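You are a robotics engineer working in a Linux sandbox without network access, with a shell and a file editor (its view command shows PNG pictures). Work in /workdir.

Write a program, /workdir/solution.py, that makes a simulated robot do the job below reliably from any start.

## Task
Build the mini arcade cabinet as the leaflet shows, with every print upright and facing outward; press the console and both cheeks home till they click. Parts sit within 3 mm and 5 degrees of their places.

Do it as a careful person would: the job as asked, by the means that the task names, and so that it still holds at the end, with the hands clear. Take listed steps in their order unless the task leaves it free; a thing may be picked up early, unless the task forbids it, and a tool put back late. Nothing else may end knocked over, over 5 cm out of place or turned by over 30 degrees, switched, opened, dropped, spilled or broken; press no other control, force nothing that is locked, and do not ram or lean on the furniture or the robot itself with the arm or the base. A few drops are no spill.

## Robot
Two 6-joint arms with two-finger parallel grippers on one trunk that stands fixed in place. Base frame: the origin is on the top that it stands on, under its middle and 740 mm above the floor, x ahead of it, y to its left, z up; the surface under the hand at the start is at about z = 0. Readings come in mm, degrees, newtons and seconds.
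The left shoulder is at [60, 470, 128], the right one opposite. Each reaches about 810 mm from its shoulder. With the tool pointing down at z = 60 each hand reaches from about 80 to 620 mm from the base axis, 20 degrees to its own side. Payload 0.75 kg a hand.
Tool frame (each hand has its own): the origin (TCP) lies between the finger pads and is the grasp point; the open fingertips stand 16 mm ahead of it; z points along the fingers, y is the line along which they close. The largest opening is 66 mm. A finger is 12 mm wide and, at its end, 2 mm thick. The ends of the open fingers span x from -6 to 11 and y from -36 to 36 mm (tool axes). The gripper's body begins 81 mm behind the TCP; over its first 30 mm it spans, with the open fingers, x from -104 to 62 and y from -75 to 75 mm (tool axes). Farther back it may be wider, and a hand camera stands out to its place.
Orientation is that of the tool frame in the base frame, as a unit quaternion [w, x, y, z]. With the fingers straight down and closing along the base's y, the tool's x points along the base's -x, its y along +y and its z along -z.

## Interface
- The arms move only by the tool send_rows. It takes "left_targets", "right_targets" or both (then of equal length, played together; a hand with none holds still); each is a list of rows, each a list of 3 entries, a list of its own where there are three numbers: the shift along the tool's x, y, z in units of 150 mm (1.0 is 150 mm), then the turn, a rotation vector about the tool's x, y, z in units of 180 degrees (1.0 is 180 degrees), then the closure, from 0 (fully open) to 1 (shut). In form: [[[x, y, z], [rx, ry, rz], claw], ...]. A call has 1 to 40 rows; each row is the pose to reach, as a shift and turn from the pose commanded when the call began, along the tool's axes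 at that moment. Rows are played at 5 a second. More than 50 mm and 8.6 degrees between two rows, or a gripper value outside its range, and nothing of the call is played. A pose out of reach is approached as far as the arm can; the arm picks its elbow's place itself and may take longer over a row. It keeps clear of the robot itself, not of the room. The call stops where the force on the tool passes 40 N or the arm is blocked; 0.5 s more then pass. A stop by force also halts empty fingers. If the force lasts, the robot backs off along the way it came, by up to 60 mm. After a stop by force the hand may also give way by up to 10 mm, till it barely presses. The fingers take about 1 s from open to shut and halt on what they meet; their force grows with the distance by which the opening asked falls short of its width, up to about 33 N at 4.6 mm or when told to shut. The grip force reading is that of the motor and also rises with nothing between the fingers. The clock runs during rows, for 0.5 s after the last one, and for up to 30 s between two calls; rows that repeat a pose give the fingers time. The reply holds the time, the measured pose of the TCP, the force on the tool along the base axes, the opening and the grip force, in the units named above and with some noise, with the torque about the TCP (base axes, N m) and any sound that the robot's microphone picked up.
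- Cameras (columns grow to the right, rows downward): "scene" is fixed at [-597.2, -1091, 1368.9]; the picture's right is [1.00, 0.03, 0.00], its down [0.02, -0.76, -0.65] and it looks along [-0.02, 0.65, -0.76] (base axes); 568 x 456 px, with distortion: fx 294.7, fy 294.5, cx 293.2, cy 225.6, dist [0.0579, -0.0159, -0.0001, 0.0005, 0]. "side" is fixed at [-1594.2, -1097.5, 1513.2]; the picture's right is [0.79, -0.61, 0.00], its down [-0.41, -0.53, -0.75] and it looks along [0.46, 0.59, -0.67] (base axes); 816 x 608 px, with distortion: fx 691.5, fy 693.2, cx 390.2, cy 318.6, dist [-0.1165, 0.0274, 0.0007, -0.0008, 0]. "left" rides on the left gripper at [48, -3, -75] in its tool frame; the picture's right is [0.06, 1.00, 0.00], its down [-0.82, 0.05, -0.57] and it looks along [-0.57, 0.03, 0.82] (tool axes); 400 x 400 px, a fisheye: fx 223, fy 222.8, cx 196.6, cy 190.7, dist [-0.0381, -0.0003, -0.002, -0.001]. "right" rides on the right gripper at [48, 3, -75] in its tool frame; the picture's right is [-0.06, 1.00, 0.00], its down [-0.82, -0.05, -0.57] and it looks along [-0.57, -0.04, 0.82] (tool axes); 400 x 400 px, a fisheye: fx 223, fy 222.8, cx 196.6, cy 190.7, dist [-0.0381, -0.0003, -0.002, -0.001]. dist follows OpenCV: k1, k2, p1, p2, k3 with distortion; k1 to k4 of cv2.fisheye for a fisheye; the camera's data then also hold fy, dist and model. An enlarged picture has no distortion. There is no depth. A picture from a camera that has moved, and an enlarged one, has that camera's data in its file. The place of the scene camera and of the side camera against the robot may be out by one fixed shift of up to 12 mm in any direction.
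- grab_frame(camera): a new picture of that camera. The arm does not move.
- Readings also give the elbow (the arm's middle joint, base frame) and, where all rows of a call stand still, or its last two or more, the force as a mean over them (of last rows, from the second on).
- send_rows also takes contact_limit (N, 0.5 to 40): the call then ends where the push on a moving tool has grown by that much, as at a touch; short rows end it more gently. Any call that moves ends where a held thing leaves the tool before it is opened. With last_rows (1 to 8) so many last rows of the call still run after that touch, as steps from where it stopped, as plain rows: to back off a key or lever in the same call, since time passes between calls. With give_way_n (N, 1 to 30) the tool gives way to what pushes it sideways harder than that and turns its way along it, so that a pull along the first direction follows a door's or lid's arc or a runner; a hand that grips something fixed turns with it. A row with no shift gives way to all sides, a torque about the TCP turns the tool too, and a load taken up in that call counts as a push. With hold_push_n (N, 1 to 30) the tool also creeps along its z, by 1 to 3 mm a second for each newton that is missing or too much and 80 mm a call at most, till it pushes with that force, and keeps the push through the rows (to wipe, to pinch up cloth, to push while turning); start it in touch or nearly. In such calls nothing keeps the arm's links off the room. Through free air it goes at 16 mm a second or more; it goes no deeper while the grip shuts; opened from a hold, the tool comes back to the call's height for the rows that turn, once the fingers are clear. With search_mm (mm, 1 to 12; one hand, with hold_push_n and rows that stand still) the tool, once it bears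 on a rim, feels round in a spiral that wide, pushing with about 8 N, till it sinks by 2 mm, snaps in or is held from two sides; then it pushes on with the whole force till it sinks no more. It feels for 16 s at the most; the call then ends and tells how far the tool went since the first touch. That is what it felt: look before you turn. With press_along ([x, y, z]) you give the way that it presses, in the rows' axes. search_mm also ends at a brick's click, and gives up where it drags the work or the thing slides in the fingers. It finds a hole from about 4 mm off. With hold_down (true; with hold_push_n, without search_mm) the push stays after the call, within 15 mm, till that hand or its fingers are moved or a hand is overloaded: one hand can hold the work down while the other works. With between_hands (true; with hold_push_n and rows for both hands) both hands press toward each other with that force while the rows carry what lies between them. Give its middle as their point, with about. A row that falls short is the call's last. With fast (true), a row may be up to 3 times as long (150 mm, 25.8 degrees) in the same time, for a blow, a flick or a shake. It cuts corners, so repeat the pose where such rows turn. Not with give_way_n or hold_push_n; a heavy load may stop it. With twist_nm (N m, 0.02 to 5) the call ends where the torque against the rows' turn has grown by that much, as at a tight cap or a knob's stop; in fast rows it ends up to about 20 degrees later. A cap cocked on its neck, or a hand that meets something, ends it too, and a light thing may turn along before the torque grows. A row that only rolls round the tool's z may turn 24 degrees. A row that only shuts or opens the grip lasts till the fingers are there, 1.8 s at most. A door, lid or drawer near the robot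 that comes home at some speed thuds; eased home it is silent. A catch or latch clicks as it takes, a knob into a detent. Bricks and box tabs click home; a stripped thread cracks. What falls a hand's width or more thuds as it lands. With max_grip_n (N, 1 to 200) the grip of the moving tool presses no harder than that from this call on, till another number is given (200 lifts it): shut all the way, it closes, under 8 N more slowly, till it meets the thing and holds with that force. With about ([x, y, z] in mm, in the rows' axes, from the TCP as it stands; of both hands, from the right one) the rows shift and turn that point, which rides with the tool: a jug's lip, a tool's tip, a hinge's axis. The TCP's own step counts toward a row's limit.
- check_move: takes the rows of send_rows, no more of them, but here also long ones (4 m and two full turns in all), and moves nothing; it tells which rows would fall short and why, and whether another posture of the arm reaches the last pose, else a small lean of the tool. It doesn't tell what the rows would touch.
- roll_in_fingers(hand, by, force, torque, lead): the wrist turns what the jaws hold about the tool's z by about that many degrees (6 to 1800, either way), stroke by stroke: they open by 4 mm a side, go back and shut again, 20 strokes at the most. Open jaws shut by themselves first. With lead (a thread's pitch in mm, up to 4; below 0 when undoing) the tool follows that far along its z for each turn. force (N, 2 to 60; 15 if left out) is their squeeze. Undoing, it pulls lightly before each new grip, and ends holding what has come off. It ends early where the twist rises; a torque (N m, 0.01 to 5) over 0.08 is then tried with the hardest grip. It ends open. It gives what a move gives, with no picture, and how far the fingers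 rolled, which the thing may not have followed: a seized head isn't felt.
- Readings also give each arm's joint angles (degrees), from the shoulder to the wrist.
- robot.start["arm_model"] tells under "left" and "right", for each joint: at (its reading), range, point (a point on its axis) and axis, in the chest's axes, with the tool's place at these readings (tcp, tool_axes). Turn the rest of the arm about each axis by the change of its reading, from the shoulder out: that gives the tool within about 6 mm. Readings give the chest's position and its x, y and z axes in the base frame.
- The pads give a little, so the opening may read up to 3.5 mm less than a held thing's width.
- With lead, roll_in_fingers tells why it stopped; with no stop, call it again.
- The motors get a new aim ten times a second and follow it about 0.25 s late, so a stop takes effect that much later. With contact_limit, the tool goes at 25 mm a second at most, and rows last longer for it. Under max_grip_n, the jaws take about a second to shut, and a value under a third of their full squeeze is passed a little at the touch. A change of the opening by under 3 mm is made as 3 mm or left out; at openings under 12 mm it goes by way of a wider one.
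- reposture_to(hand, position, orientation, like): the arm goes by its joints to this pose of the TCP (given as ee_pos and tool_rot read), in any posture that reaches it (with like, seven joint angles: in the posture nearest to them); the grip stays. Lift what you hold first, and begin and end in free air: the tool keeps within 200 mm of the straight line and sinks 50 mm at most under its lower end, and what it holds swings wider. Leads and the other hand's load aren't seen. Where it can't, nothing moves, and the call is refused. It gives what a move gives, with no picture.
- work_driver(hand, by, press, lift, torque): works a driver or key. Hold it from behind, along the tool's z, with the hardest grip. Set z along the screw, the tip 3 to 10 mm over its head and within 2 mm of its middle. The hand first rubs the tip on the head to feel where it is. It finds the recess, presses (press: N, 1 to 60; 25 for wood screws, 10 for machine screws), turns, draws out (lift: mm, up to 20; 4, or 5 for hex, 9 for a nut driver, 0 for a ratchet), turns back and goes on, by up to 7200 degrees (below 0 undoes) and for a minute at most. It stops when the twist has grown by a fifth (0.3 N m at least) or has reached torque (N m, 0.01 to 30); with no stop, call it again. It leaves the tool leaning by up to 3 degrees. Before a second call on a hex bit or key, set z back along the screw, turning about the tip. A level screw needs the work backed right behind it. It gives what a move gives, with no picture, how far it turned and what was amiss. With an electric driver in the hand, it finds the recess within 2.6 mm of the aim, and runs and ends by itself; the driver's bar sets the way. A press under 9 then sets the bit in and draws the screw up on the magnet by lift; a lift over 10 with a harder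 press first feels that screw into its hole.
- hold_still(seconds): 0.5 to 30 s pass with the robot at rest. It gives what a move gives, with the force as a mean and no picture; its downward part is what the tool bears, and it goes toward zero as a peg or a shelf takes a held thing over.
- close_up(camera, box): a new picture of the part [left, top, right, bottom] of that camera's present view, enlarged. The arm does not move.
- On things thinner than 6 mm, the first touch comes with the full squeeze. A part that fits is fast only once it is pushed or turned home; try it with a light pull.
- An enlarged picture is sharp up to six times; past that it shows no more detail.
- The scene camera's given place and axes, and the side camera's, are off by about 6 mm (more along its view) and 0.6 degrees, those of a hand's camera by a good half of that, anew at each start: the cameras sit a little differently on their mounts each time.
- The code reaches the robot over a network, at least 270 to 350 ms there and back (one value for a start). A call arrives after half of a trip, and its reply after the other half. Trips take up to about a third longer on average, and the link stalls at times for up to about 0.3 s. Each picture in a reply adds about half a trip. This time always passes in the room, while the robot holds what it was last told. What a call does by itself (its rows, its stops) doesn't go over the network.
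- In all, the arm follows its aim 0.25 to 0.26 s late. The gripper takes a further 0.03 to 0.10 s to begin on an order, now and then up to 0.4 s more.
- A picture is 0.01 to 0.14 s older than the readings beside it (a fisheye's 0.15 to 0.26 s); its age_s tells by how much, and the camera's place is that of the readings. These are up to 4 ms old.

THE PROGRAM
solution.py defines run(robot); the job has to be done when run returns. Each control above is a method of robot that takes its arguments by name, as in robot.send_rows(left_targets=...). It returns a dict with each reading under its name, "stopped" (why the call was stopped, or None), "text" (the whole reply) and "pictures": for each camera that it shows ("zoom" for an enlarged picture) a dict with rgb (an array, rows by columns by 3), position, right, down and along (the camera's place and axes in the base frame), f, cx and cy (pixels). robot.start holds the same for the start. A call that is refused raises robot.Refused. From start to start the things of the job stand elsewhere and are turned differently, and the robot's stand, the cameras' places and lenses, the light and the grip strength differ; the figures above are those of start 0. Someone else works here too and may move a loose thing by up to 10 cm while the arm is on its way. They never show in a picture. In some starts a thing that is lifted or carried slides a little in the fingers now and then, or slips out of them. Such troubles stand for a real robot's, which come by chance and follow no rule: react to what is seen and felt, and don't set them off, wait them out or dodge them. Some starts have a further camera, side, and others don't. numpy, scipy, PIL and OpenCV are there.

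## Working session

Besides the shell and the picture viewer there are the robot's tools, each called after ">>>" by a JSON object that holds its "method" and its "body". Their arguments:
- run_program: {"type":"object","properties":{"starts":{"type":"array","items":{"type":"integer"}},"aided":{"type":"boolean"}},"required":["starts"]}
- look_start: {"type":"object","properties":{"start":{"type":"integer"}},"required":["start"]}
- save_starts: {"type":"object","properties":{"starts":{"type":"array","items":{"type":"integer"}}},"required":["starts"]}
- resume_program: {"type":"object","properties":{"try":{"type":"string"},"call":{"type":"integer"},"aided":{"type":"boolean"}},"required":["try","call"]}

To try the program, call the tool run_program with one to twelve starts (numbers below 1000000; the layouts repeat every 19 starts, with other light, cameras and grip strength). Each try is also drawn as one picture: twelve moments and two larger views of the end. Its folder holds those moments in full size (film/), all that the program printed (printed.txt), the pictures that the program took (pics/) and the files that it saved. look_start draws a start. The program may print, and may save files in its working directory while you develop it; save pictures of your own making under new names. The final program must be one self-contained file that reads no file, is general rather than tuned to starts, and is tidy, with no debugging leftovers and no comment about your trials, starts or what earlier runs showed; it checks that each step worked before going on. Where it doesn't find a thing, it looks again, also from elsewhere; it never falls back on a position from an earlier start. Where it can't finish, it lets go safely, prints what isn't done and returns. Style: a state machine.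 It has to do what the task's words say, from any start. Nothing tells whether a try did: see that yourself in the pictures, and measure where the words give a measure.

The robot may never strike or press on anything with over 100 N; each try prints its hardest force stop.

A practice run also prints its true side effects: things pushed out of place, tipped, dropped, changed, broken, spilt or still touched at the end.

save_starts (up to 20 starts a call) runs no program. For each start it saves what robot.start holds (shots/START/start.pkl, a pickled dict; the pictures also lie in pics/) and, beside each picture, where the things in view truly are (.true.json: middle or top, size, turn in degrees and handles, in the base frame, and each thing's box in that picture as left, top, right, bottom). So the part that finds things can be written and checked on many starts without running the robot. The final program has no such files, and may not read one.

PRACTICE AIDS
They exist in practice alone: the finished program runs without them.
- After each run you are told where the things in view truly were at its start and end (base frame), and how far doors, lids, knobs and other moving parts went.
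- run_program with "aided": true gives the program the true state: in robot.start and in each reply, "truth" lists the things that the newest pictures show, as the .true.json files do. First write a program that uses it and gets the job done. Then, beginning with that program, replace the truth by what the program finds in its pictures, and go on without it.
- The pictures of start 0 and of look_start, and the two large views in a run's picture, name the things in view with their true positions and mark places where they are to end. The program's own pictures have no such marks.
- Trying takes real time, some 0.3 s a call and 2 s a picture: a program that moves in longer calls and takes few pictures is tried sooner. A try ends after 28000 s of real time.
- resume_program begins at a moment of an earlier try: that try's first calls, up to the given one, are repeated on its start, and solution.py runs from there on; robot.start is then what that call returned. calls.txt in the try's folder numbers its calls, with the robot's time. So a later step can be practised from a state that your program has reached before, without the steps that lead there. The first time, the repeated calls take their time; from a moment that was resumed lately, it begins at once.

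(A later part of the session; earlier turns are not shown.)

```bash
cd /workdir && cat src/g_job.py
```

```text
# --------------------------------------------------------------------------
# The steps of the leaflet.
# --------------------------------------------------------------------------

X, Y, Z = range(3)
Pinch = namedtuple("Pinch", "point axis width leans", defaults=[(0,)])
Grip = namedtuple("Grip", "tool width cost")


@dataclass
class Step:
    name: str
    shape: Shape
    seat: tuple              # the part's place in the plinth's frame
    entry: float             # how far it slides down from where it first engages
    pinches: list            # where the fingertips can take it, the best first
    shows: list              # the directions from which it is best seen
    clicks: bool = False
    on_cheeks: bool = False  # whether the cheeks guide it instead of the plinth
    stored: tuple = None     # its place in the rack

    def grips(self):
        """The tool poses, in the part's frame, in which a hand can hold it."""
        for rank, pinch in enumerate(self.pinches):
            for yaw in (0, 180):
                for lean in pinch.leans:
                    facing = turn([0, 0, yaw + 90 * (pinch.axis == X)]) @ turn([0, 180 + lean, 0])
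                    yield Grip(pose(facing, pinch.point) @ inverse(FINGERTIPS), pinch.width, 6 * rank + 0.3 * abs(lean))


def leaflet_steps():
    leans = (0, 5, -5, 9, -9, 13, -13, 17, -17)
    above = [(x, y, 1.2) for x in (-0.3, 0.3) for y in (-1, 1)]
    corners = [(x, y, 0.9) for x in (-1, 1) for y in (-0.9, 0.9)]
    cheeks = [Step(name, cheek_shape(side), (45 * side, 0, 9.7), 10.3, [Pinch((-2 * side, 9, 105), X, 10)], corners,
                   clicks=True, stored=(42 * side, 45, 5)) for name, side in (("yellow cheek", -1), ("black cheek", 1))]
    return [
        Step("plinth", plinth_shape(), (0, 0, 0), 0, [Pinch((0, 24, 21), Y, 21.6)], above),
        Step("battery", battery_shape(), (0, 24, 19.7), 7.3, [Pinch((0, 0, 14), Y, 16), Pinch((0, 0, 15), X, 52, leans)],
             corners),
        Step("console", console_shape(), (0, -20, 19.7), 10.3, [Pinch((0, 0, 22), Y, 44, leans)], corners, clicks=True),
        *cheeks,
        Step("service panel", service_shape(), (0, 40, 19.7), 140, [Pinch((0, 0, 98), Y, 4, leans)],
             [(0.6, 1, 0.7), (-0.6, 1, 0.7)], on_cheeks=True, stored=(0, -28, 5)),
        Step("screen panel", screen_shape(), (0, 9, 70.7), 89, [Pinch((0, 0, 60), Y, 4, leans)],
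             [(0.6, -1, 0.9), (-0.6, -1, 0.9)], on_cheeks=True, stored=(0, -72, 5)),
        Step("roof", roof_shape(), (0, 20, 150.7), 9, [Pinch((0, 0, 4), Y, 58.6, leans)],
             [(x, y, 0.5) for x in (-0.6, 0.6) for y in (-1, 1)], on_cheeks=True)]


class Berth:
    """Where a part is to be put: its pose in each thing that guides it there, or under None in the base frame."""

    def __init__(self, places, entry=0.0, aside=0.0):
        self.places, self.entry, self.aside = places, entry, aside
        self.hosts = [host for host in places if host]

    def at(self, height=0.0):
        poses = [host.place() @ place if host else place for host, place in self.places.items()]
        return between(poses[0], poses[-1], 0.5) @ shift(z=height)

    def over(self, height):
        """A pose above the mouth, the farther to the free side the higher it is."""
        return self.at(self.entry + height) @ shift(x=self.aside * np.interp(height, [0, 12, 20], [0, 1.5, 13]))


# --------------------------------------------------------------------------
# The state machine. Each state is a method that returns the next state.
# --------------------------------------------------------------------------


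class Job:
    HOVER = 24.0
    MOST_SETBACKS = 8
    SLIP = np.diag(np.square([1.2, 0.2, 1.2, 1.0, 1.5, 0.4]))

    def __init__(self, robot):
        self.bench = Bench(robot)
        self.eyes = Eyes(self.bench)
        self.steps = leaflet_steps()
        self.leaflet = self.bench.add("leaflet", leaflet_shape())
        self.rack, self.tray = self.bench.add("rack", rack_shape()), self.bench.add("tray", tray_shape())
        self.parts = [self.bench.add(step.name, step.shape) for step in self.steps]
        self.plinth = self.parts[0]
        self.done = self.setbacks = self.misses = 0
        self.arm = self.grip = self.berth = self.origin = None

    @property
    def step(self):
        return self.steps[self.done]

    @property
    def part(self):
        return self.parts[self.done]

    @property
    def watcher(self):
        return self.bench.other(self.arm)

    def run(self):
        state = self.survey
        while state:
            LOG("STATE", state.__name__, self.done, self.bench.reply["time"])
            try:
                state = state()
            except (Trouble, self.bench.robot.Refused) as trouble:
                print(f"In the state '{state.__name__}': {trouble}")
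                LOG("TROUBLE", trouble)
                self.setbacks += 1
                state = self.recover if self.setbacks < self.MOST_SETBACKS + 3 else self.finish

    # Choices.

    def ease(self, arm, step, grip, start, seats):
        """How well within its reach an arm takes a part with this grip from a start to each of these seats."""
        places = [start, shift(z=45) @ start, seats, shift(z=step.entry + self.HOVER) @ seats]
        ease = 15.0
        for joints in (arm.joints_for(place @ grip.tool) for place in places):
            room = np.minimum(joints - JOINT_RANGES[:, 0], JOINT_RANGES[:, 1] - joints).min(-1)
            ease = np.minimum(ease, np.minimum(room, np.interp(joints[..., 1], [-30, -11, -7], [1, 5, 15])))
        return ease

    def choose_site(self):
        """A free place for the plinth at which every part can be brought in by one of the arms."""
        sites = np.array([flat_pose(x, y, 0, yaw) for x in range(165, 226, 15) for y in range(-60, 61, 5)
                          for yaw in (-104, -95, -85, -76)])
        ease = [np.max([self.ease(arm, step, grip, part.place(), sites @ shift(*step.seat)) - grip.cost / 3
                        for arm in self.bench.arms for grip in step.grips()], axis=0)
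                for part, step in zip(self.parts, self.steps)]
        others = [thing for thing in self.bench.things if thing is not self.plinth]
        theirs = np.vstack([carry(thing.place(), thing.shape.corners) for thing in others])
        own = np.array([carry(site, self.plinth.shape.corners) for site in sites])
        gap = np.min([thing.shape.distance(thing.place(), own).min(1) for thing in others]
                     + [[self.plinth.shape.distance(site, theirs).min() for site in sites]], axis=0)
        merit = (np.interp(ease, [-50, 1, 7, 14], [-500, 0, 12, 16]).sum(0) + np.interp(gap, [-50, 7, 20], [-500, 7, 11])
                 - 0.1 * abs(sites[:, 0, 3] - 195) + 0.1 * np.array([yaw_of(site) for site in sites]))
        LOG("site", sites[merit.argmax()][:2, 3], yaw_of(sites[merit.argmax()]), np.array(ease)[:, merit.argmax()], gap[merit.argmax()])
        return sites[merit.argmax()]

    def choose_berth(self):
        step = self.step
        if self.part is self.plinth:
            return Berth({None: self.choose_site()})
        guides = [k for k, other in enumerate(self.steps) if other.seat[X]] if step.on_cheeks else [0]
        places = {self.parts[k]: shift(*np.subtract(step.seat, self.steps[k].seat)) for k in guides}
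        return Berth(places, step.entry, np.sign(step.seat[X]))

    def choose_grip(self):
        """The arm and the grip with the most room and reach."""
        start, seat, options = self.part.place(), self.berth.at(), []
        for arm in self.bench.arms:
            for grip in self.step.grips():
                ease = self.ease(arm, self.step, grip, start, seat)
                postures = arm.joints_for(np.array([start, shift(z=45) @ start, seat]) @ grip.tool)
                rooms = self.bench.clearance(arm, postures, [self.part, self.plinth, self.tray, self.rack],
                                             min(grip.width + 14, WIDEST), beside=[])
                if ease > 0:
                    merit = np.interp(rooms, [-50, 4, 12], [-200, 8, 12]).sum() + ease - grip.cost
                    options.append((merit - 0.02 * abs(postures[:, 5]).max(), arm, grip, ease, rooms))
        if not options:
            raise Trouble(f"neither hand can take the {self.step.name} to its place")
        LOG("  option", *[(o[1].name, o[2].width, o[2].cost, round(o[3]), o[4].round().tolist()).__repr__() for o in [max(options, key=lambda option: option[0])]])
        return max(options, key=lambda option: option[0])[1:3]

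    # What the states share.

    def offset(self, height=0.0):
        """Where the part is against a height over its berth, as a twist."""
        return pose_twist(inverse(self.berth.at(height)) @ self.part.place())

    def engaged(self):
        """Whether the part is in the mouth of its berth."""
        offset = self.offset(self.berth.entry)
        return np.hypot(*offset[:2]) < 5 and offset[2] < -3 and np.linalg.norm(offset[3:]) < 10

    def holding(self):
        return self.arm is not None and self.arm.load is not None and self.arm.width > 1.2

    def allow_slip(self):
        """Checks that the part is still held, and allows that it has slid or swung between the fingertips."""
        if not self.holding():
            raise Trouble(f"the {self.step.name} has left the fingers")
        lever = adjoint(inverse(self.part.local) @ FINGERTIPS)
        self.part.loosen(lever @ self.SLIP @ lever.T)

    def watch(self, arm, height, radius):
        """Looks at the part and its hosts together. Returns the part's share and the best of the hosts'."""
        things = [*self.berth.hosts, self.part]
        *shares, own = self.eyes.look(arm, things, self.berth.at(height)[:3, 3], radius, () if arm.load else things)
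        LOG("  off", self.offset(self.berth.entry), pose_twist(self.grip.tool @ self.part.local) if self.arm.load else self.offset())
        return own, max(shares)

    def hover_posture(self):
        """The posture in which the working arm holds the part over its berth, as high as it can."""
        tools = [self.berth.over(self.HOVER + more) @ inverse(self.part.local) for more in (16, 8, 0, -6)]
        postures = self.arm.joints_for(np.array(tools))
        return next((posture for posture in postures if within_range(posture, 3)), postures[-1])

    def post_watcher(self):
        """Brings the other hand to where its camera will see the part enter its berth."""
        bench, arm, berth, shape = self.bench, self.arm, self.berth, self.step.shape
        foot = carry(berth.over(3), shape.corners[shape.corners[:, Z] < 0.1])
        ahead = berth.over(self.HOVER) @ inverse(self.part.place())
        scene = [(thing.shape, thing.place()) for thing in bench.things if thing is not self.part]
        scene += [(frame.shape, ahead @ frame.place()) for frame in (self.part, arm.tool, *arm.fingers)]
        toward = np.array(self.step.shows) @ berth.at()[:3, :3].T + bench.rng.normal(size=3) * 0.4 * bool(self.misses)
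        beside = [arm.joints, self.hover_posture(), arm.joints_for(berth.at() @ inverse(self.part.local))]
        bench.travel(self.watcher, bench.viewpoint(self.watcher, foot, toward, 185, beside, scene))

    def rise(self, arm, height):
        """Raises a hand straight up, as far as the arm reaches."""
        for share in (1, 0.8, 0.6, 0.4, 0.2):
            tool = shift(z=share * height) @ arm.tool.place()
            if within_range(arm.joints_for(tool)):
                return arm.slide(tool, 6 if arm.load else 9)

    def feel_in(self, goal):
        """Sways the part while it rests lightly on a rim. Returns whether it then sank."""
        sunk = 0.0
        for x, y in ((1.3, 0), (-1.3, 0), (0, 2), (0, -2), (2.6, 0), (-2.6, 0), (0, 0)):
            for _ in range(3):
                sunk += self.arm.steer(self.part.local, goal @ shift(x, y), 0.1)
                if sunk > 2.5:
                    return True
        return False

    def pinch_frame(self):
        """The frame between the fingertips at the chosen grip, with z along the way out of it."""
        tips = self.part.place() @ self.grip.tool @ FINGERTIPS
        across = unit(np.cross(tips[:3, Y], UP))
        return pose(np.c_[across, tips[:3, Y], np.cross(across, tips[:3, Y])], tips[:3, 3])

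    def pinch_depth(self):
        """How far the part stands out above the fingertips."""
        return carry(inverse(self.pinch_frame()) @ self.part.place(), self.part.shape.corners)[:, Z].max()

    # The states.

    def survey(self):
        """Finds everything, and learns from several views of the plinth where the hands truly are."""
        bench, eyes = self.bench, self.eyes
        for arm in bench.arms:
            arm.fix_command()
        for part, step in zip(self.parts, self.steps):
            if step.stored:
                part.put(self.rack, shift(*step.stored), doubt(0.7, 0.3, 1.5, 1))
        eyes.locate(self.plinth, (200, 0))
        eyes.locate(self.rack, (200, 200))
        bench.unknown_height = 50.0
        self.calibrate(bench.left, [(0, 0.3, 1), (-0.7, 0.7, 1)])
        eyes.locate_board(bench.left, self.leaflet)
        self.calibrate(bench.left, [(1, 0.5, 1)])
        self.calibrate(bench.right, [(0, -0.3, 1), (1, -0.5, 1), (-0.7, -0.7, 1)])
        for part, step in zip(self.parts[1:], self.steps[1:]):
            if not step.stored:
                eyes.locate(part, (200, -200))
        eyes.locate(self.tray, (200, -200))
        bench.unknown_height = 0.0
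        return self.find

    def calibrate(self, arm, directions):
        eyes, plinth = self.eyes, self.plinth
        for toward in directions:
            self.bench.face(arm, plinth.middle(), toward, 200, [plinth])
            if toward[X] == 0:
                eyes.look(arm, arm.fingers, carry(arm.tool.place(), (0, 0, 2)), 50)
                eyes.look(arm, [plinth], loose=[plinth])
            if max(eyes.look_at(arm, plinth)) < SURE and not eyes.recognise(arm, plinth, plinth.middle(), 80):
                raise Trouble("the plinth is no longer where it was seen")

    def find(self):
        """Measures the next part where it stands now and decides how to take it."""
        self.arm = None
        self.rack.loosen(doubt(2, 0, 0, 1))
        self.part.loosen(doubt(0.3, 0, 1, 0.5))
        self.eyes.review(self.parts[self.done + 1:], self.part.middle())
        self.eyes.examine(self.part, self.step.shows)
        self.berth = self.choose_berth()
        self.arm, self.grip = self.choose_grip()
        return self.grasp

    def grasp(self):
        arm, part, grip, name = self.arm, self.part, self.grip, self.step.name
        point, depth = inverse(part.place() @ grip.tool) @ self.pinch_frame(), self.pinch_depth()
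        self.bench.park(self.watcher)
        self.bench.travel(arm, arm.joints_for(self.pinch_frame() @ shift(z=depth + 40) @ inverse(point)))
        if max(self.eyes.look_at(arm, part)) < SEEN:
            raise Trouble(f"the {name} is no longer where it was seen")
        arm.opening = min(grip.width + 14, WIDEST)
        arm.slide(self.pinch_frame() @ shift(z=depth + 12) @ inverse(point))
        share, target = max(self.eyes.look_at(arm, part)), self.pinch_frame()
        if share < 0.35 or np.hypot(*arm.offset(point, target)[:2]) > 12:
            raise Trouble(f"the {name} is no longer under the hand")
        arm.settle(point, target @ shift(z=depth + 10), across=2, height=5, angle=1.2)
        if not arm.lower(point, target, 0.8, 5) and arm.offset(point, target)[Z] > 3:
            raise Trouble(f"the fingers met something on their way round the {name}")
        arm.set_jaws(0)
        askew = pose_twist(inverse(FINGERTIPS) @ part.place_in(arm.tool) @ grip.tool @ FINGERTIPS)
        LOG("gripped", name, arm.width, self.bench.reply[arm.name + "_grip_force"], askew)
        if abs(arm.width - grip.width) > 3:
            arm.set_jaws(max(arm.width, grip.width) + 10)
            raise Trouble(f"the fingers did not close squarely on the {name}")
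        self.origin, arm.load = part.place(), part
        part.put(arm.tool, FINGERTIPS @ twist_pose(askew * [1, 0, 1, 1, 1, 0]) @ inverse(grip.tool @ FINGERTIPS), 0)
        self.misses = 0
        self.allow_slip()
        if self.berth.hosts and self.engaged():
            self.post_watcher()
            return self.seat
        return self.lift

    def lift(self):
        """Lifts the part, and checks that the tray stays behind if the part stood on it."""
        tray, spot = self.tray, self.origin[:3, 3]
        on_tray = tray.shape.distance(tray.place(), spot) < 3
        before = self.eyes.look(self.arm, [tray], spot, 130, [tray])[0] if on_tray else 0
        self.rise(self.arm, 35)
        self.bench.clicks = 0
        self.allow_slip()
        if before >= SEEN:
            tray.loosen(doubt(1.5, 0, 0, 1))
            after = self.eyes.look(self.arm, [tray], spot, 130)[0]
            LOG("lifted", before * 100, after * 100, self.arm.push)
            if after < before / 2:
                self.pull_free(tray)
        return self.carry_over

    def pull_free(self, board):
        """Sets the part down again, and lifts it while the other hand holds the board under it down."""
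        arm, helper = self.arm, self.watcher
        arm.lower(self.part.local, self.origin, 1, 5)
        helper.set_jaws(0)
        tool = self.bench.pin_place(helper, board, self.origin[:3, 3])
        spot = shift(*carry(tool, FINGERTIPS[:3, 3]))
        self.bench.travel(helper, helper.joints_for(shift(z=35) @ tool))
        helper.lower(inverse(tool) @ spot, spot, -15, 4)
        helper.send([shift(z=-8) @ helper.command])
        LOG("pinned", helper.push)
        for _ in range(7):
            arm.send([shift(z=7) @ arm.command])
            LOG("   pull", self.part.place()[:3, 3], arm.push, helper.tool.place()[:3, 3], helper.push)
        self.rise(helper, 50)
        helper.set_jaws(WIDEST)
        self.bench.park(helper)

    def carry_over(self):
        """Brings the part over its berth, after the other hand has seen that the berth is still there."""
        arm, berth = self.arm, self.berth
        if berth.hosts:
            self.post_watcher()
            if max(self.eyes.look(self.watcher, berth.hosts, berth.at(berth.entry)[:3, 3], 100, berth.hosts)) < SEEN:
                self.eyes.examine(self.plinth, self.steps[0].shows)
                self.post_watcher()
        self.allow_slip()
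        self.bench.travel(arm, self.hover_posture())
        return self.align if berth.hosts else self.seat

    def align(self):
        """Looks at the part and its berth with both cameras, and lines them up."""
        arm, berth, shape = self.arm, self.berth, self.step.shape
        self.eyes.look(arm, berth.hosts, berth.at(berth.entry)[:3, 3], 90, berth.hosts)
        self.allow_slip()
        own, host = self.watch(self.watcher, berth.entry + 15 + 0.5 * shape.half[Z], 85 + 0.5 * shape.half[Z])
        if min(own, host) < SEEN:
            raise Trouble(f"the {(self.part if own < host else berth.hosts[0]).name} is not seen where it should be")
        arm.settle(self.part.local, berth.over(20), across=4, height=5, angle=1.5)
        arm.settle(self.part.local, berth.over(12), across=2, height=3, angle=0.7)
        self.allow_slip()
        self.watch(self.watcher, berth.entry + 10, 70)
        self.watch(arm, berth.entry + 5, 70)
        return self.enter

    def enter(self):
        """Eases the part into the mouth of its berth and checks by eye that it is in."""
        arm, mouth = self.arm, self.berth.over(0)
        if not arm.lower(self.part.local, mouth, -5, 1.3) and self.feel_in(mouth):
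            arm.lower(self.part.local, mouth, -5, 1.3)
        self.allow_slip()
        self.plinth.loosen(doubt(0.7, 0, 0, 0.4))
        self.watch(self.watcher, self.berth.entry + 10, 70)
        if not self.engaged():
            raise Trouble(f"the {self.step.name} stands on the rim of its seat")
        return self.seat

    def seat(self):
        """Slides the part down till it bears, and presses it home if it is one that clicks."""
        arm, step, goal = self.arm, self.step, self.berth.at()
        for _ in range(3):
            if arm.lower(self.part.local, goal, 4, 5):
                arm.lower(self.part.local, goal, -10, 1.5)
            if self.offset()[Z] < 3 or not self.berth.hosts or not self.feel_in(goal):
                break
        self.allow_slip()
        if step.clicks and self.plinth in self.berth.hosts:
            arm.press(FINGERTIPS, lambda: self.bench.clicks)
        return self.release

    def release(self):
        arm, part = self.arm, self.part
        part.put(None, part.place(), NUDGE)
        arm.load = None
        arm.send([shift(z=3) @ arm.command])
        arm.set_jaws(self.grip.width + 10)
        self.rise(arm, self.pinch_depth() + 30)
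        arm.set_jaws(WIDEST)
        return self.check

    def check(self):
        """Measures the part that was let go against its seat."""
        part, step = self.part, self.step
        self.plinth.put(None, level(self.plinth.place()), doubt(2, 0.3, 0.1, 1.5))
        if part is self.plinth:
            if max(self.eyes.look_at(self.arm, part)) < SURE or max(apart(part.place(), self.berth.at())) > 8:
                raise Trouble("the plinth does not stand where it was set down")
        else:
            let_go = self.offset()[Z]
            for height in (0, let_go) if let_go < 2 else (let_go, 0):
                part.put(self.plinth, shift(*step.seat) @ shift(z=height), doubt(0.7, 3, 0.7, 0.7))
                share = self.watch(self.watcher, max(step.entry - 20, 25), 90)[0]
                distance, angle = apart(*(place @ shift(*step.shape.middle) for place in (part.place(), self.berth.at())))
                LOG("placed", step.name, let_go, self.offset(), distance, angle, share * 100)
                if share >= SURE:
                    break
            part.put(None, part.place(), NUDGE)
            if share < SEEN or distance > 2.5 or angle > 3:
                raise Trouble(f"the {step.name} is not seen in its seat")
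            if step.clicks and not self.bench.clicks:
                raise Trouble(f"the {step.name} has not clicked")
            part.put(self.plinth, shift(*step.seat), doubt(0.3, 0.2, 0.25, 0.25))
        self.done, self.setbacks, self.arm = self.done + 1, 0, None
        return self.find if self.done < len(self.steps) else self.finish

    def recover(self):
        """Gets the working hand clear after a setback and picks the state from which to try again."""
        arm = self.arm
        if self.bench.unknown_height:
            return self.survey
        if self.holding():
            if self.engaged():
                return self.seat
            self.misses += 1
            self.rise(arm, np.clip(self.HOVER - self.offset(self.berth.entry)[Z], 5, 35))
            if self.misses % 2 == 0 and self.berth.hosts:
                self.eyes.examine(self.plinth, self.steps[0].shows)
                self.bench.park(self.watcher)
            return self.carry_over
        if arm:
            if arm.load:
                self.part.put(None, level(self.part.place(), 3), SHOVE)
                arm.load = None
            self.rise(arm, 50)
            arm.set_jaws(WIDEST)
        return self.find

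    def finish(self):
        """Takes the hands clear and tells what is not done."""
        for arm in self.bench.arms:
            with suppress(Trouble, self.bench.robot.Refused):
                self.bench.park(arm)
        left = [step.name for step in self.steps[self.done:]]
        print("Not done: " + ", ".join(left) if left else "The cabinet is built.")


def run(robot):
    Job(robot).run()
```

```bash
cd /workdir && cat src/c_vision.py src/d_estimate.py
```

```text
# --------------------------------------------------------------------------
# Fitting shapes to the edges in a picture.
# --------------------------------------------------------------------------


class Picture:
    """A picture with its lens. Points are given in the camera's frame."""

    def __init__(self, data):
        self.rgb = np.asarray(data["rgb"], np.float32)
        self.smooth = cv2.GaussianBlur(self.rgb, (0, 0), 0.6)
        self.size = np.array(self.rgb.shape[1::-1])
        self.focal = np.array([data["f"], data.get("fy", data["f"])])
        self.centre = np.array([data["cx"], data["cy"]])
        self.fisheye = np.asarray(data["dist"]) if data.get("model") == "fisheye" else None
        u, _, vt = np.linalg.svd(np.array([data["right"], data["down"], data["along"]], float).T)
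        self.stated = pose(u @ vt, data["position"])

    def project(self, points):
        if self.fisheye is None:
            return self.centre + self.focal * points[..., :2] / np.maximum(points[..., 2:], 1e-3)
        radius = np.linalg.norm(points[..., :2], axis=-1, keepdims=True) + 1e-9
        angle = np.minimum(np.arctan2(radius, points[..., 2:]), 1.5)
        return self.centre + self.focal * self._bend(angle) * points[..., :2] / radius

    def _bend(self, angle):
        return angle * np.polyval([*self.fisheye[::-1], 1], angle * angle)

    def rays(self, pixels):
        flat = (pixels - self.centre) / self.focal
        if self.fisheye is None:
            return unit(np.c_[flat, np.ones(len(flat))])
        angles = np.linspace(0, 1.5, 60)
        angle = np.interp(np.linalg.norm(flat, axis=1), self._bend(angles), angles)
        return np.c_[unit(flat) * np.sin(angle)[:, None], np.cos(angle)]

    def shows(self, points, margin=3):
        pixels = self.project(points)
        inside = ((pixels > margin) & (pixels < self.size - 1 - margin)).all(-1)
        return inside & (unit(points)[..., 2] > (0.1 if self.fisheye is None else 0.53))

    def sample(self, pixels):
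        pixels = np.asarray(pixels, np.float32)
        return cv2.remap(self.smooth, pixels[..., 0], pixels[..., 1], cv2.INTER_LINEAR, borderMode=cv2.BORDER_REPLICATE)


def trace(scene, rays, up):
    """Depth and colour along rays into a scene of (shape, pose) pairs; NaN colours where nothing is met."""
    depth, colours = np.full(len(rays), np.inf), np.full((len(rays), 3), np.nan)
    for shape, frame in scene:
        shape.cast(frame, rays, depth, colours, up)
    return depth, colours


def tone(colours):
    return np.log(colours + 14)


class Edges:
    """The visible outline points of one shape and the picture's edges across each of them."""

    STEP = 0.5

    def __init__(self, picture, scene, index, up, most=700):
        shape, frame = scene[index]
        self.picture = picture
        chosen = np.flatnonzero(picture.shows(carry(frame, shape.points)))
        points = carry(frame, shape.points[chosen])
        seen = trace(scene, unit(points), up)[0] > np.linalg.norm(points, axis=1) - 0.4
        chosen = chosen[seen]
        chosen = chosen[np.linspace(0, len(chosen) - 1, min(len(chosen), 2 * most)).astype(int)]
        points, ways = carry(frame, shape.points[chosen]), shape.ways[chosen] @ frame[:3, :3].T
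        pixels = picture.project(points)
        along = unit(picture.project(points + 0.05 * ways) - pixels)
        sideways = np.cross(unit(points), ways)
        clear = np.linalg.norm(sideways, axis=1) > 0.12
        sideways = unit(sideways)
        across = (picture.project(points + 0.05 * sideways) - pixels) / 0.05
        across -= along * (across * along).sum(1, keepdims=True)
        scale = np.linalg.norm(across, axis=1) + 1e-9

        offsets = np.array([-2.4, -0.5, 0.5, 2.4])[:, None, None]
        rays = unit(points + offsets * sideways / scale[:, None]).reshape(-1, 3)
        depth, colours = trace(scene, rays, up)
        depth, tones = np.minimum(depth, 1e4).reshape(4, -1), tone(colours).reshape(4, -1, 3)
        guess = np.where(np.isnan(tones), tone(np.array(TABLE, float)), tones)
        shadow = 0.1 * np.clip((depth[1] - depth[2]) / 5, -1, 1) * (abs(depth[1] - depth[2]) > 3)
        step = guess[2] - guess[1] + shadow[:, None]
        open_side = np.isnan(tones[1:3, :, 0])
        contrast = np.maximum(np.linalg.norm(step, axis=1), 0.4 * (open_side[0] != open_side[1]))
        clutter = np.linalg.norm(guess[0] - guess[1], axis=1) + np.linalg.norm(guess[3] - guess[2], axis=1)
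        keep = np.flatnonzero(clear & (contrast > 0.12) & (clutter < 0.9 * contrast))
        keep = keep[np.linspace(0, len(keep) - 1, min(len(keep), most)).astype(int)]

        self.count = len(keep)
        self.chosen = chosen[keep]
        self.pixels, self.along, self.across, self.scale = pixels[keep], along[keep], unit(across[keep]), scale[keep]
        self.step, self.sides = step[keep], tones[1:3, keep]
        self.weight = np.clip(contrast[keep] / 0.6, 0.25, 1) * np.where(clutter[keep] > 0.2, 0.4, 1)
        normal = sideways[keep] @ frame[:3, :3]
        self.rows = self.scale[:, None] * np.c_[normal, np.cross(shape.points[self.chosen], normal) * RAD]

    def search(self, reach):
        """Lists, for each offset across a point, the nearest matching edge and its strength."""
        half = int(reach / self.STEP) + 1
        offsets = np.arange(-half - 4, half + 5) * self.STEP
        line = self.pixels[:, None] + offsets[:, None] * self.across[:, None]
        profile = sum(self.picture.sample(line + k * self.along[:, None]) for k in (-1.3, 0, 1.3)) / 3
        before, after = tone(profile[:, :-8]), tone(profile[:, 8:])
        wanted = np.broadcast_to(self.step[:, None], before.shape)
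        wanted = np.where(np.isnan(self.sides[0])[:, None], self.sides[1][:, None] - before, wanted)
        wanted = np.where(np.isnan(self.sides[1])[:, None], after - self.sides[0][:, None], wanted)
        size = np.linalg.norm(wanted, axis=2) + 1e-6
        found = after - before
        agreement = (found * wanted).sum(2) / size
        likeness = np.clip(agreement / (np.linalg.norm(found, axis=2) + 1e-6), 0, 1)
        strength = np.clip(agreement / np.clip(0.55 * size, 0.14, 0.8), 0, 1) * np.minimum(1, 1.3 * likeness)
        slope = ((profile[:, 6:-2] - profile[:, 2:-6]) * wanted).sum(2) / size
        left, mid, right = slope[:, :-2], slope[:, 1:-1], slope[:, 2:]
        strength = strength[:, 1:-1]
        highest = cv2.dilate(slope.astype(np.float32), np.ones((1, 9), np.uint8))[:, 1:-1]
        peak = (mid > left) & (mid >= right) & (strength > 0.3) & (mid > 0.7 * highest) & (mid > 2)
        self.offsets = offsets[5:-5]
        place = self.offsets + self.STEP * 0.5 * (left - right) / np.minimum(left - 2 * mid + right, -1e-6)
        columns = np.arange(peak.shape[1])
        last = np.maximum.accumulate(np.where(peak, columns, -9999), 1)
        following = np.minimum.accumulate(np.where(peak, columns, 9999)[:, ::-1], 1)[:, ::-1]
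        nearest = np.clip(np.where(columns - last < following - columns, last, following), 0, len(columns) - 1)
        self.place = np.take_along_axis(np.where(peak, place, 1e3), nearest, 1)
        self.strength = np.take_along_axis(np.where(peak, strength, 0), nearest, 1) * self.weight[:, None]

    def match(self, twists, width):
        """For each twist of the shape: where each point's edge is, and how much it counts."""
        moved = twists @ self.rows.T
        columns = np.clip(((moved - self.offsets[0]) / self.STEP).round().astype(int), 0, len(self.offsets) - 1)
        points = np.arange(self.count)
        place = self.place[points, columns]
        return place, self.strength[points, columns] / (1 + ((place - moved) / width) ** 2) ** 2

    def align(self, mean, spread, reach, rng):
        """The likeliest twist under a Gaussian prior, what the edges tell of it, and the share that match."""
        self.search(reach)
        prior = np.linalg.inv(spread)
        noise = 14 * (0.3 ** 2 + (0.13 * self.scale) ** 2)
        tight = 1.0 + 0.25 * np.median(self.scale)
        twists = np.array([np.zeros(6), mean])

        def merit(width):
            away = twists - mean
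            return self.match(twists, width)[1].sum(1) / self.weight.sum() - 0.004 * (away @ prior * away).sum(1)

        widths = [2 * tight, 1.5 * tight, tight, tight]
        if reach > 5:
            draws = rng.standard_normal((900, 6)) * rng.uniform(0.3, 1.4, (900, 1))
            twists = np.r_[twists, mean + draws @ np.linalg.cholesky(spread).T]
            twists = twists[np.r_[0, np.argsort(-merit(max(reach / 5, 2 * tight)))[:30]]]
            widths = [max(reach / k, 2 * tight) for k in (3, 4, 6, 9)] + widths
        pairs = (self.rows[:, :, None] * self.rows[:, None]).reshape(-1, 36)
        for width in widths:
            place, weight = self.match(twists, width)
            weight = weight / noise * min(1, 2 * tight / width) ** 2
            told = (weight @ pairs).reshape(-1, 6, 6)
            pull = (weight * place) @ self.rows
            twists = np.linalg.solve(told + prior, (pull + prior @ mean)[..., None])[..., 0]
        best = merit(1.5 * tight).argmax()
        share = self.match(twists[best][None], 1.5 * tight)[1].sum() / self.weight.sum()
        return twists[best], told[best], pull[best], share


def stray_share(picture, scene, up):
    """The share of a scene's first shape that shows marks where it should be plain."""
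    shape, frame = scene[0]
    pixels = np.clip(picture.project(carry(frame, shape.corners)), 0, picture.size - 1)
    pixels = np.stack(np.meshgrid(*np.linspace(pixels.min(0), pixels.max(0), 64).T), -1).reshape(-1, 2)
    rays = picture.rays(pixels)
    depth, colours = trace(scene[:1], rays, up)
    own = np.isfinite(colours[:, 0]) & (depth <= trace(scene[1:], rays, up)[0])
    seen, faces = tone(picture.sample(pixels[None])[0])[own], colours[own].sum(1)
    strays = [abs(seen[faces == face] - np.median(seen[faces == face], axis=0)).max(1) > 0.35 for face in set(faces)]
    return np.concatenate(strays).mean() if strays else 1.0


def fit_scene(picture, scene, spread, up, least=0.3):
    """Moves the first shapes of a scene onto the picture's edges.

    spread is the joint covariance of their twists. Returns their poses, the information that the
    picture holds on their twists, and for each the share of its outline that was found.
    """
    rng = np.random.default_rng(0)
    count = len(spread) // 6
    starts, scene = [frame for _, frame in scene[:count]], list(scene)
    unsettled = np.full(count, np.inf)
    for _ in range(5):
        mean = np.concatenate([pose_twist(inverse(scene[k][1]) @ starts[k]) for k in range(count)])
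        left, information, shares = spread.copy(), np.zeros_like(spread), [0.0] * count
        for k in range(count):
            own = slice(6 * k, 6 * k + 6)
            edges = Edges(picture, scene, k, up)
            if edges.count < 12:
                unsettled[k] = 0
                continue
            doubt = np.sqrt(np.percentile((edges.rows @ left[own, own] * edges.rows).sum(1), 90))
            offset = np.percentile(abs(edges.rows @ mean[own]), 90)
            reach = np.clip(min(3 * doubt + offset + 2, 3 + unsettled[k]), 4, 45)
            twist, told, pull, shares[k] = edges.align(mean[own], left[own, own], reach, rng)
            unsettled[k] = np.percentile(abs(edges.rows @ twist), 90)
            if shares[k] < least and unsettled[k] < 6:
                continue
            information[own, own] = told * (shares[k] >= least)
            gain = left[:, own] @ np.linalg.inv(np.eye(6) + told @ left[own, own])
            change = gain @ (pull - told @ mean[own])
            if shares[k] >= least:
                mean, left = mean + change, left - gain @ told @ left[own]
                left = (left + left.T) / 2
            for j in range(count):
                part = slice(6 * j, 6 * j + 6)
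                if j == k or np.isinf(unsettled[j]):
                    move = twist if j == k else mean[part].copy()
                    scene[j] = (scene[j][0], scene[j][1] @ twist_pose(move))
                    mean[part] -= move
        if unsettled.max() < 1.0:
            break
    frames = [scene[k][1] @ twist_pose(mean[6 * k:6 * k + 6]) for k in range(count)]
    return frames, information, shares


# --------------------------------------------------------------------------
# Searching a picture for a thing by its colours.
# --------------------------------------------------------------------------


def tints(colours, table=TABLE):
    """Lightness and hue (from blue to yellow) against the table's, with little left of shading."""
    tones = tone(colours * np.divide(TABLE, table)) - tone(np.array(TABLE))
    hue = np.interp(tones @ [0.5, 0.5, -1], [-0.42, -0.12, 0.2, 0.6], [-1, 0, 0, 1])
    hue *= np.interp(tones.max(-1), [-1.35, -0.95], [0, 1])
    lightness = np.interp(tones.mean(-1), [-0.68, -0.45, -0.2, 0.1], [-0.9, -0.3, -0.2, 0.1])
    return np.stack([lightness - abs(hue) * (lightness + 0.3), hue], -1).astype(np.float32)


def tint_map(picture, camera, others):
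    """A picture's tints, with NaN where other things hide the table."""
    columns, rows = np.meshgrid(*[np.arange(2, size, 4) for size in picture.size])
    rays = picture.rays(np.c_[columns.ravel(), rows.ravel()])
    hidden = np.isfinite(trace(others, rays, camera[2, :3])[0]) | ~picture.shows(rays, 0)
    x, y, _ = carry(camera, rays * camera[2, 3] / np.maximum(-rays @ camera[2, :3], 0.01)[:, None]).T
    colours = picture.smooth[rows.ravel(), columns.ravel()][~hidden & (abs(x - 190) < 200) & (abs(y) < 450)]
    lightness = colours.sum(1)
    table = np.median(colours[lightness >= np.median(lightness)], axis=0) if len(colours) else TABLE
    out = cv2.GaussianBlur(tints(picture.smooth, table), (0, 0), 0.8)
    hidden = cv2.dilate(hidden.reshape(rows.shape).astype(np.uint8), np.ones((3, 3)))
    out[cv2.resize(hidden, tuple(picture.size), interpolation=cv2.INTER_NEAREST) > 0] = np.nan
    return out


def likeness(seen, expected):
    """How much of a pattern of tints each row of samples repeats. NaN samples are hidden."""
    shown = (~np.isnan(seen[..., 0])).astype(np.float32)
    count = shown.sum(-1, keepdims=True) + 1e-6

    def mismatch(lightness, hue, leeway):
        shade = np.clip((lightness * shown).sum(-1, keepdims=True) / count, -leeway, leeway)
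        return ((abs(lightness - shade) + abs(hue)) * shown).sum(-1) + 1e-3

    wrong = mismatch(*np.moveaxis(np.nan_to_num(seen - expected), -1, 0), 0.2)
    return (1 - wrong / mismatch(*expected.T, 1)) * np.minimum(shown.mean(-1) / 0.7, 1)


def pattern(group, up, cells):
    """Points on and round a group of (shape, pose) pairs as a camera sees it on the table, with their tints."""
    corners = np.vstack([carry(frame, shape.corners) for shape, frame in group])
    ahead = unit(corners.mean(0))
    flat = corners / (corners @ ahead)[:, None] - ahead
    axes = np.linalg.svd(flat - flat.mean(0), full_matrices=False)[2][:2]
    low, high = (flat @ axes.T).min(0), (flat @ axes.T).max(0)
    ticks = np.linspace(low - 0.14 * (high - low), high + 0.14 * (high - low), cells)
    rays = unit(ahead + np.stack(np.meshgrid(*ticks.T), -1).reshape(-1, 2) @ axes)
    depth, colours = trace(group, rays, up)
    met = np.isfinite(depth)
    near = cv2.dilate(met.reshape(cells, cells).astype(np.uint8), np.ones((3, 3)), iterations=cells // 7).ravel() > 0
    depth[~met], colours[np.isnan(colours[:, 0])] = np.linalg.norm(corners.mean(0)), TABLE
    return (rays * depth[:, None])[near], tints(colours[near])


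def search(picture, camera, group, others, around, reach):
    """Where on the table a group of (shape, pose) pairs may stand: (likeness, pose) pairs, the best first."""
    seen = tint_map(picture, camera, others)

    def best_near(x, y, yaw, span, step, cells):
        place = inverse(camera) @ flat_pose(x, y, 2, yaw)
        points, expected = pattern([(shape, place @ frame) for shape, frame in group], camera[2, :3], cells)
        ticks = np.linspace(-span, span, round(2 * span / step) + 1)
        moves = np.stack(np.meshgrid(ticks, ticks, [0]), -1).reshape(-1, 3)
        slides = picture.project(points.mean(0) + moves @ camera[:3, :3]) - picture.project(points.mean(0))
        pixels = picture.project(points).astype(np.float32) + slides[:, None].astype(np.float32)
        scores = likeness(cv2.remap(seen, pixels, None, cv2.INTER_NEAREST, borderValue=[np.nan] * 2), expected)
        return scores.max(), shift(*moves[scores.argmax()]) @ camera @ place

    step = 4 + 0.1 * group[0][0].half[:2].min()
    tiles = np.arange(-(reach // 80), reach // 80 + 1) * 80
    coarse = [best_near(x, y, yaw, 40, step, 14) for x in around[0] + tiles for y in around[1] + tiles
              if -50 < x < 430 and picture.shows(carry(inverse(camera), (x, y, 0)), -20) for yaw in range(0, 360, 18)]
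    found = []
    for _, place in sorted(coarse, key=lambda entry: -entry[0])[:80]:
        if len(found) < 8 and all(max(apart(place, other)) > 30 for _, other in found):
            for span in (1.5, 0.6):
                finer = [best_near(*place[:2, 3], yaw_of(place) + 3 * span * more, span * step, span * step / 3, 21)
                         for more in range(-2, 3)]
                score, place = max(finer, key=lambda entry: entry[0])
            found.append((score, place))
    return sorted(found, key=lambda entry: -entry[0])


# --------------------------------------------------------------------------
# The arms' kinematics.
# --------------------------------------------------------------------------

UPPER_ARM, FOREARM, HAND_LENGTH = 305.9, 300.0, 199.8
JOINT_AXES = (2, 1, 1, 2, 1, 2)
LINK_LENGTHS = (0, UPPER_ARM, FOREARM, 0, 0, HAND_LENGTH)
JOINT_RANGES = np.array([(-170, 170), (-30, 79), (21, 150), (-165, 165), (14, 122), (-171, 171)])


def link_frames(shoulder, joints):
    """The frame at the end of each link, the tool's last, for one posture or many."""
    joints = np.asarray(joints, float) * RAD
    frames = [shift(*shoulder)]
    for k, (axis, length) in enumerate(zip(JOINT_AXES, LINK_LENGTHS)):
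        a, b = (axis + 1) % 3, (axis + 2) % 3
        joint = np.tile(np.eye(4), joints.shape[:-1] + (1, 1))
        joint[..., a, a] = joint[..., b, b] = np.cos(joints[..., k])
        joint[..., b, a] = np.sin(joints[..., k])
        joint[..., a, b] = -joint[..., b, a]
        frames.append(frames[-1] @ joint @ shift(z=length))
    return frames[1:]


def solve_joints(shoulder, tool):
    """The elbow-up posture for one tool pose or many. Out of reach, the elbow comes out straight."""
    x, y, z = (tool[..., :3, 3] - HAND_LENGTH * tool[..., :3, 2] - shoulder).T
    elbow = np.arccos(np.clip((x * x + y * y + z * z - UPPER_ARM ** 2 - FOREARM ** 2) / (2 * UPPER_ARM * FOREARM), -1, 1))
    lean = np.arctan2(np.hypot(x, y), z) - np.arctan2(FOREARM * np.sin(elbow), UPPER_ARM + FOREARM * np.cos(elbow))
    joints = np.stack([np.arctan2(y, x), lean, elbow] + [0 * x] * 3, -1) / RAD
    wrist = link_frames(shoulder, joints)[2][..., :3, :3].swapaxes(-1, -2) @ tool[..., :3, :3]
    joints[..., 3] = np.arctan2(wrist[..., 1, 2], wrist[..., 0, 2]) / RAD
    joints[..., 4] = np.arccos(np.clip(wrist[..., 2, 2], -1, 1)) / RAD
    joints[..., 5] = np.arctan2(wrist[..., 2, 1], -wrist[..., 2, 0]) / RAD
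    return joints


def within_range(joints, margin=0.0):
    return ((joints > JOINT_RANGES[:, 0] + margin) & (joints < JOINT_RANGES[:, 1] - margin)).all(-1)


# --------------------------------------------------------------------------
# The estimate: one Kalman filter over a tree of frames. It holds the errors
# of the joints and of the camera mounts together with the parts' poses.
# --------------------------------------------------------------------------


def doubt(across, height, tilt, spin):
    """The covariance of a twist from its standard deviations."""
    return np.diag(np.square([across, across, height, tilt, tilt, spin], dtype=float))


NUDGE, SHOVE = doubt(2, 1, 1.2, 1.5), doubt(6, 6, 3, 4)


class Frame:
    """A pose in a parent frame (the base frame if there is none), with six unknowns in the filter."""

    def __init__(self, estimate, parent, local, spread, shape=None):
        self.estimate, self.shape = estimate, shape
        self.slot = estimate.add(self)
        self.put(parent, local, spread)

    def put(self, parent, local, spread):
        """Forgets what was known of this frame."""
        self.parent, self.local = parent, local
        self.estimate.spread[self.slot] = self.estimate.spread[:, self.slot] = 0
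        self.loosen(spread)

    def loosen(self, spread):
        self.estimate.spread[self.slot, self.slot] += spread

    def unsettle(self, twist):
        """Allows for a move by about this twist."""
        self.loosen(NUDGE + np.outer(twist, twist))

    def fade(self, keep, spread):
        """Lets a passing error decay toward none."""
        self.local = twist_pose(keep * pose_twist(self.local))
        self.estimate.spread[self.slot] *= keep
        self.estimate.spread[:, self.slot] *= keep
        self.loosen((1 - keep ** 2) * spread)

    def place(self):
        return self.parent.place() @ self.local if self.parent else self.local

    def place_in(self, other):
        return inverse(other.place()) @ self.place() if other else self.place()

    def gradient(self):
        """How the unknowns move this frame, as a twist of the base frame."""
        rows = self.parent.gradient() if self.parent else np.zeros((6, len(self.estimate.spread)))
        rows[:, self.slot] = adjoint(self.place())
        return rows

    def gradient_in(self, other):
        """How the unknowns move this frame against another, as a twist of its own."""
        return adjoint(inverse(self.place())) @ (self.gradient() - (other.gradient() if other else 0))

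    def correct(self, change):
        self.local = self.local @ twist_pose(change)


class Thing(Frame):
    """A thing on the table. While it is not found, it lies far below."""

    def __init__(self, estimate, name, shape):
        super().__init__(estimate, None, np.eye(4), NUDGE, shape)
        self.name = name
        self.forget()

    def forget(self):
        self.put(None, shift(z=-1e4), NUDGE)

    def middle(self):
        return carry(self.place(), self.shape.middle)

    def riders(self):
        return [frame for frame in self.estimate.frames if frame.parent is self]

    def unsettle(self, twist):
        if isinstance(self.parent, Thing):
            self.parent.unsettle(adjoint(self.local) @ twist)
        else:
            super().unsettle(twist)


class Linkage(Frame):
    """The end of an arm. Its unknowns are the offsets of the joints' readings."""

    def __init__(self, estimate, shoulder):
        super().__init__(estimate, shoulder, np.eye(4), np.diag(np.square([0.7, 0.7, 0.7, 2.5, 1.0, 2.5])))
        self.joints, self.offsets = np.zeros(6), np.zeros(6)

    def read(self, joints):
        self.joints = joints
        self.correct(0)

    def gradient(self):
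        rows = self.parent.gradient()
        starts = [np.eye(4)] + link_frames((0, 0, 0), self.joints + self.offsets)
        rows[:, self.slot] = np.transpose([adjoint(self.parent.place() @ start)[:, 3 + axis]
                                           for start, axis in zip(starts, JOINT_AXES)])
        return rows

    def correct(self, change):
        self.offsets = self.offsets + change
        self.local = link_frames((0, 0, 0), self.joints + self.offsets)[-1]


Sighting = namedtuple("Sighting", "pose beyond noise share")
SEEN, SURE = 0.45, 0.58


class Estimate:
    SHAPE_ERROR = doubt(0.12, 0.12, 0.12, 0.08)

    def __init__(self):
        self.frames, self.spread = [], np.zeros((0, 0))

    def add(self, frame):
        self.frames.append(frame)
        self.spread = np.pad(self.spread, (0, 6))
        return slice(len(self.spread) - 6, len(self.spread))

    def scene(self, camera, first=()):
        """All shapes with their poses in a camera's frame, the given ones first."""
        rest = [frame for frame in self.frames if frame.shape and frame not in first]
        return [(frame.shape, inverse(camera) @ frame.place()) for frame in [*first, *rest]]

    def measure(self, camera, picture, frames, slack=NUDGE):
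        """For each frame: its pose in the camera by this picture alone, its covariance and the share of outline found."""
        rows = np.vstack([frame.gradient_in(camera) for frame in frames])
        spread = rows @ self.spread @ rows.T + np.kron(np.eye(len(frames)), slack)
        scene = self.scene(camera.place(), frames)
        poses, information, shares = fit_scene(picture, scene, spread, camera.place()[2, :3])
        moves = np.concatenate([pose_twist(inverse(start) @ end) for (_, start), end in zip(scene, poses)])
        held_back = np.linalg.solve(spread, moves).reshape(-1, 6)
        sightings = {}
        for k, frame in enumerate(frames):
            noise = np.linalg.inv(information[6 * k:6 * k + 6, 6 * k:6 * k + 6] + np.eye(6) / 15 ** 2)
            sightings[frame] = Sighting(poses[k], noise @ held_back[k], noise + self.SHAPE_ERROR, shares[k])
        return sightings

    @staticmethod
    def miss(camera, frame, sighting):
        return pose_twist(inverse(frame.place_in(camera)) @ sighting.pose) + sighting.beyond

    def surprises(self, camera, frame, sighting):
        """Whether a frame is sighted where it can only be if it has moved."""
        rows, miss = frame.gradient_in(camera), self.miss(camera, frame, sighting)
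        return miss @ np.linalg.solve(rows @ self.spread @ rows.T + sighting.noise, miss) > 35

    def absorb(self, camera, sightings):
        """Corrects all unknowns by the sightings."""
        sightings = {frame: sighting for frame, sighting in sightings.items() if sighting.share >= SEEN}
        if not sightings:
            return
        for frame, sighting in sightings.items():
            if self.surprises(camera, frame, sighting):
                LOG("   surprise", getattr(frame, "name", "finger"), self.miss(camera, frame, sighting))
                frame.unsettle(self.miss(camera, frame, sighting))
        noise = block_diag(*[sighting.noise for sighting in sightings.values()])
        applied = np.zeros(len(self.spread))
        for _ in range(3):
            rows = np.vstack([frame.gradient_in(camera) for frame in sightings])
            gain = np.linalg.solve(rows @ self.spread @ rows.T + noise, rows @ self.spread).T
            misses = np.concatenate([self.miss(camera, *entry) for entry in sightings.items()])
            change = gain @ (misses + rows @ applied) - applied
            applied += change
            for frame in self.frames:
                frame.correct(change[frame.slot])
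        self.spread = self.spread - gain @ rows @ self.spread
        self.spread = (self.spread + self.spread.T) / 2
```

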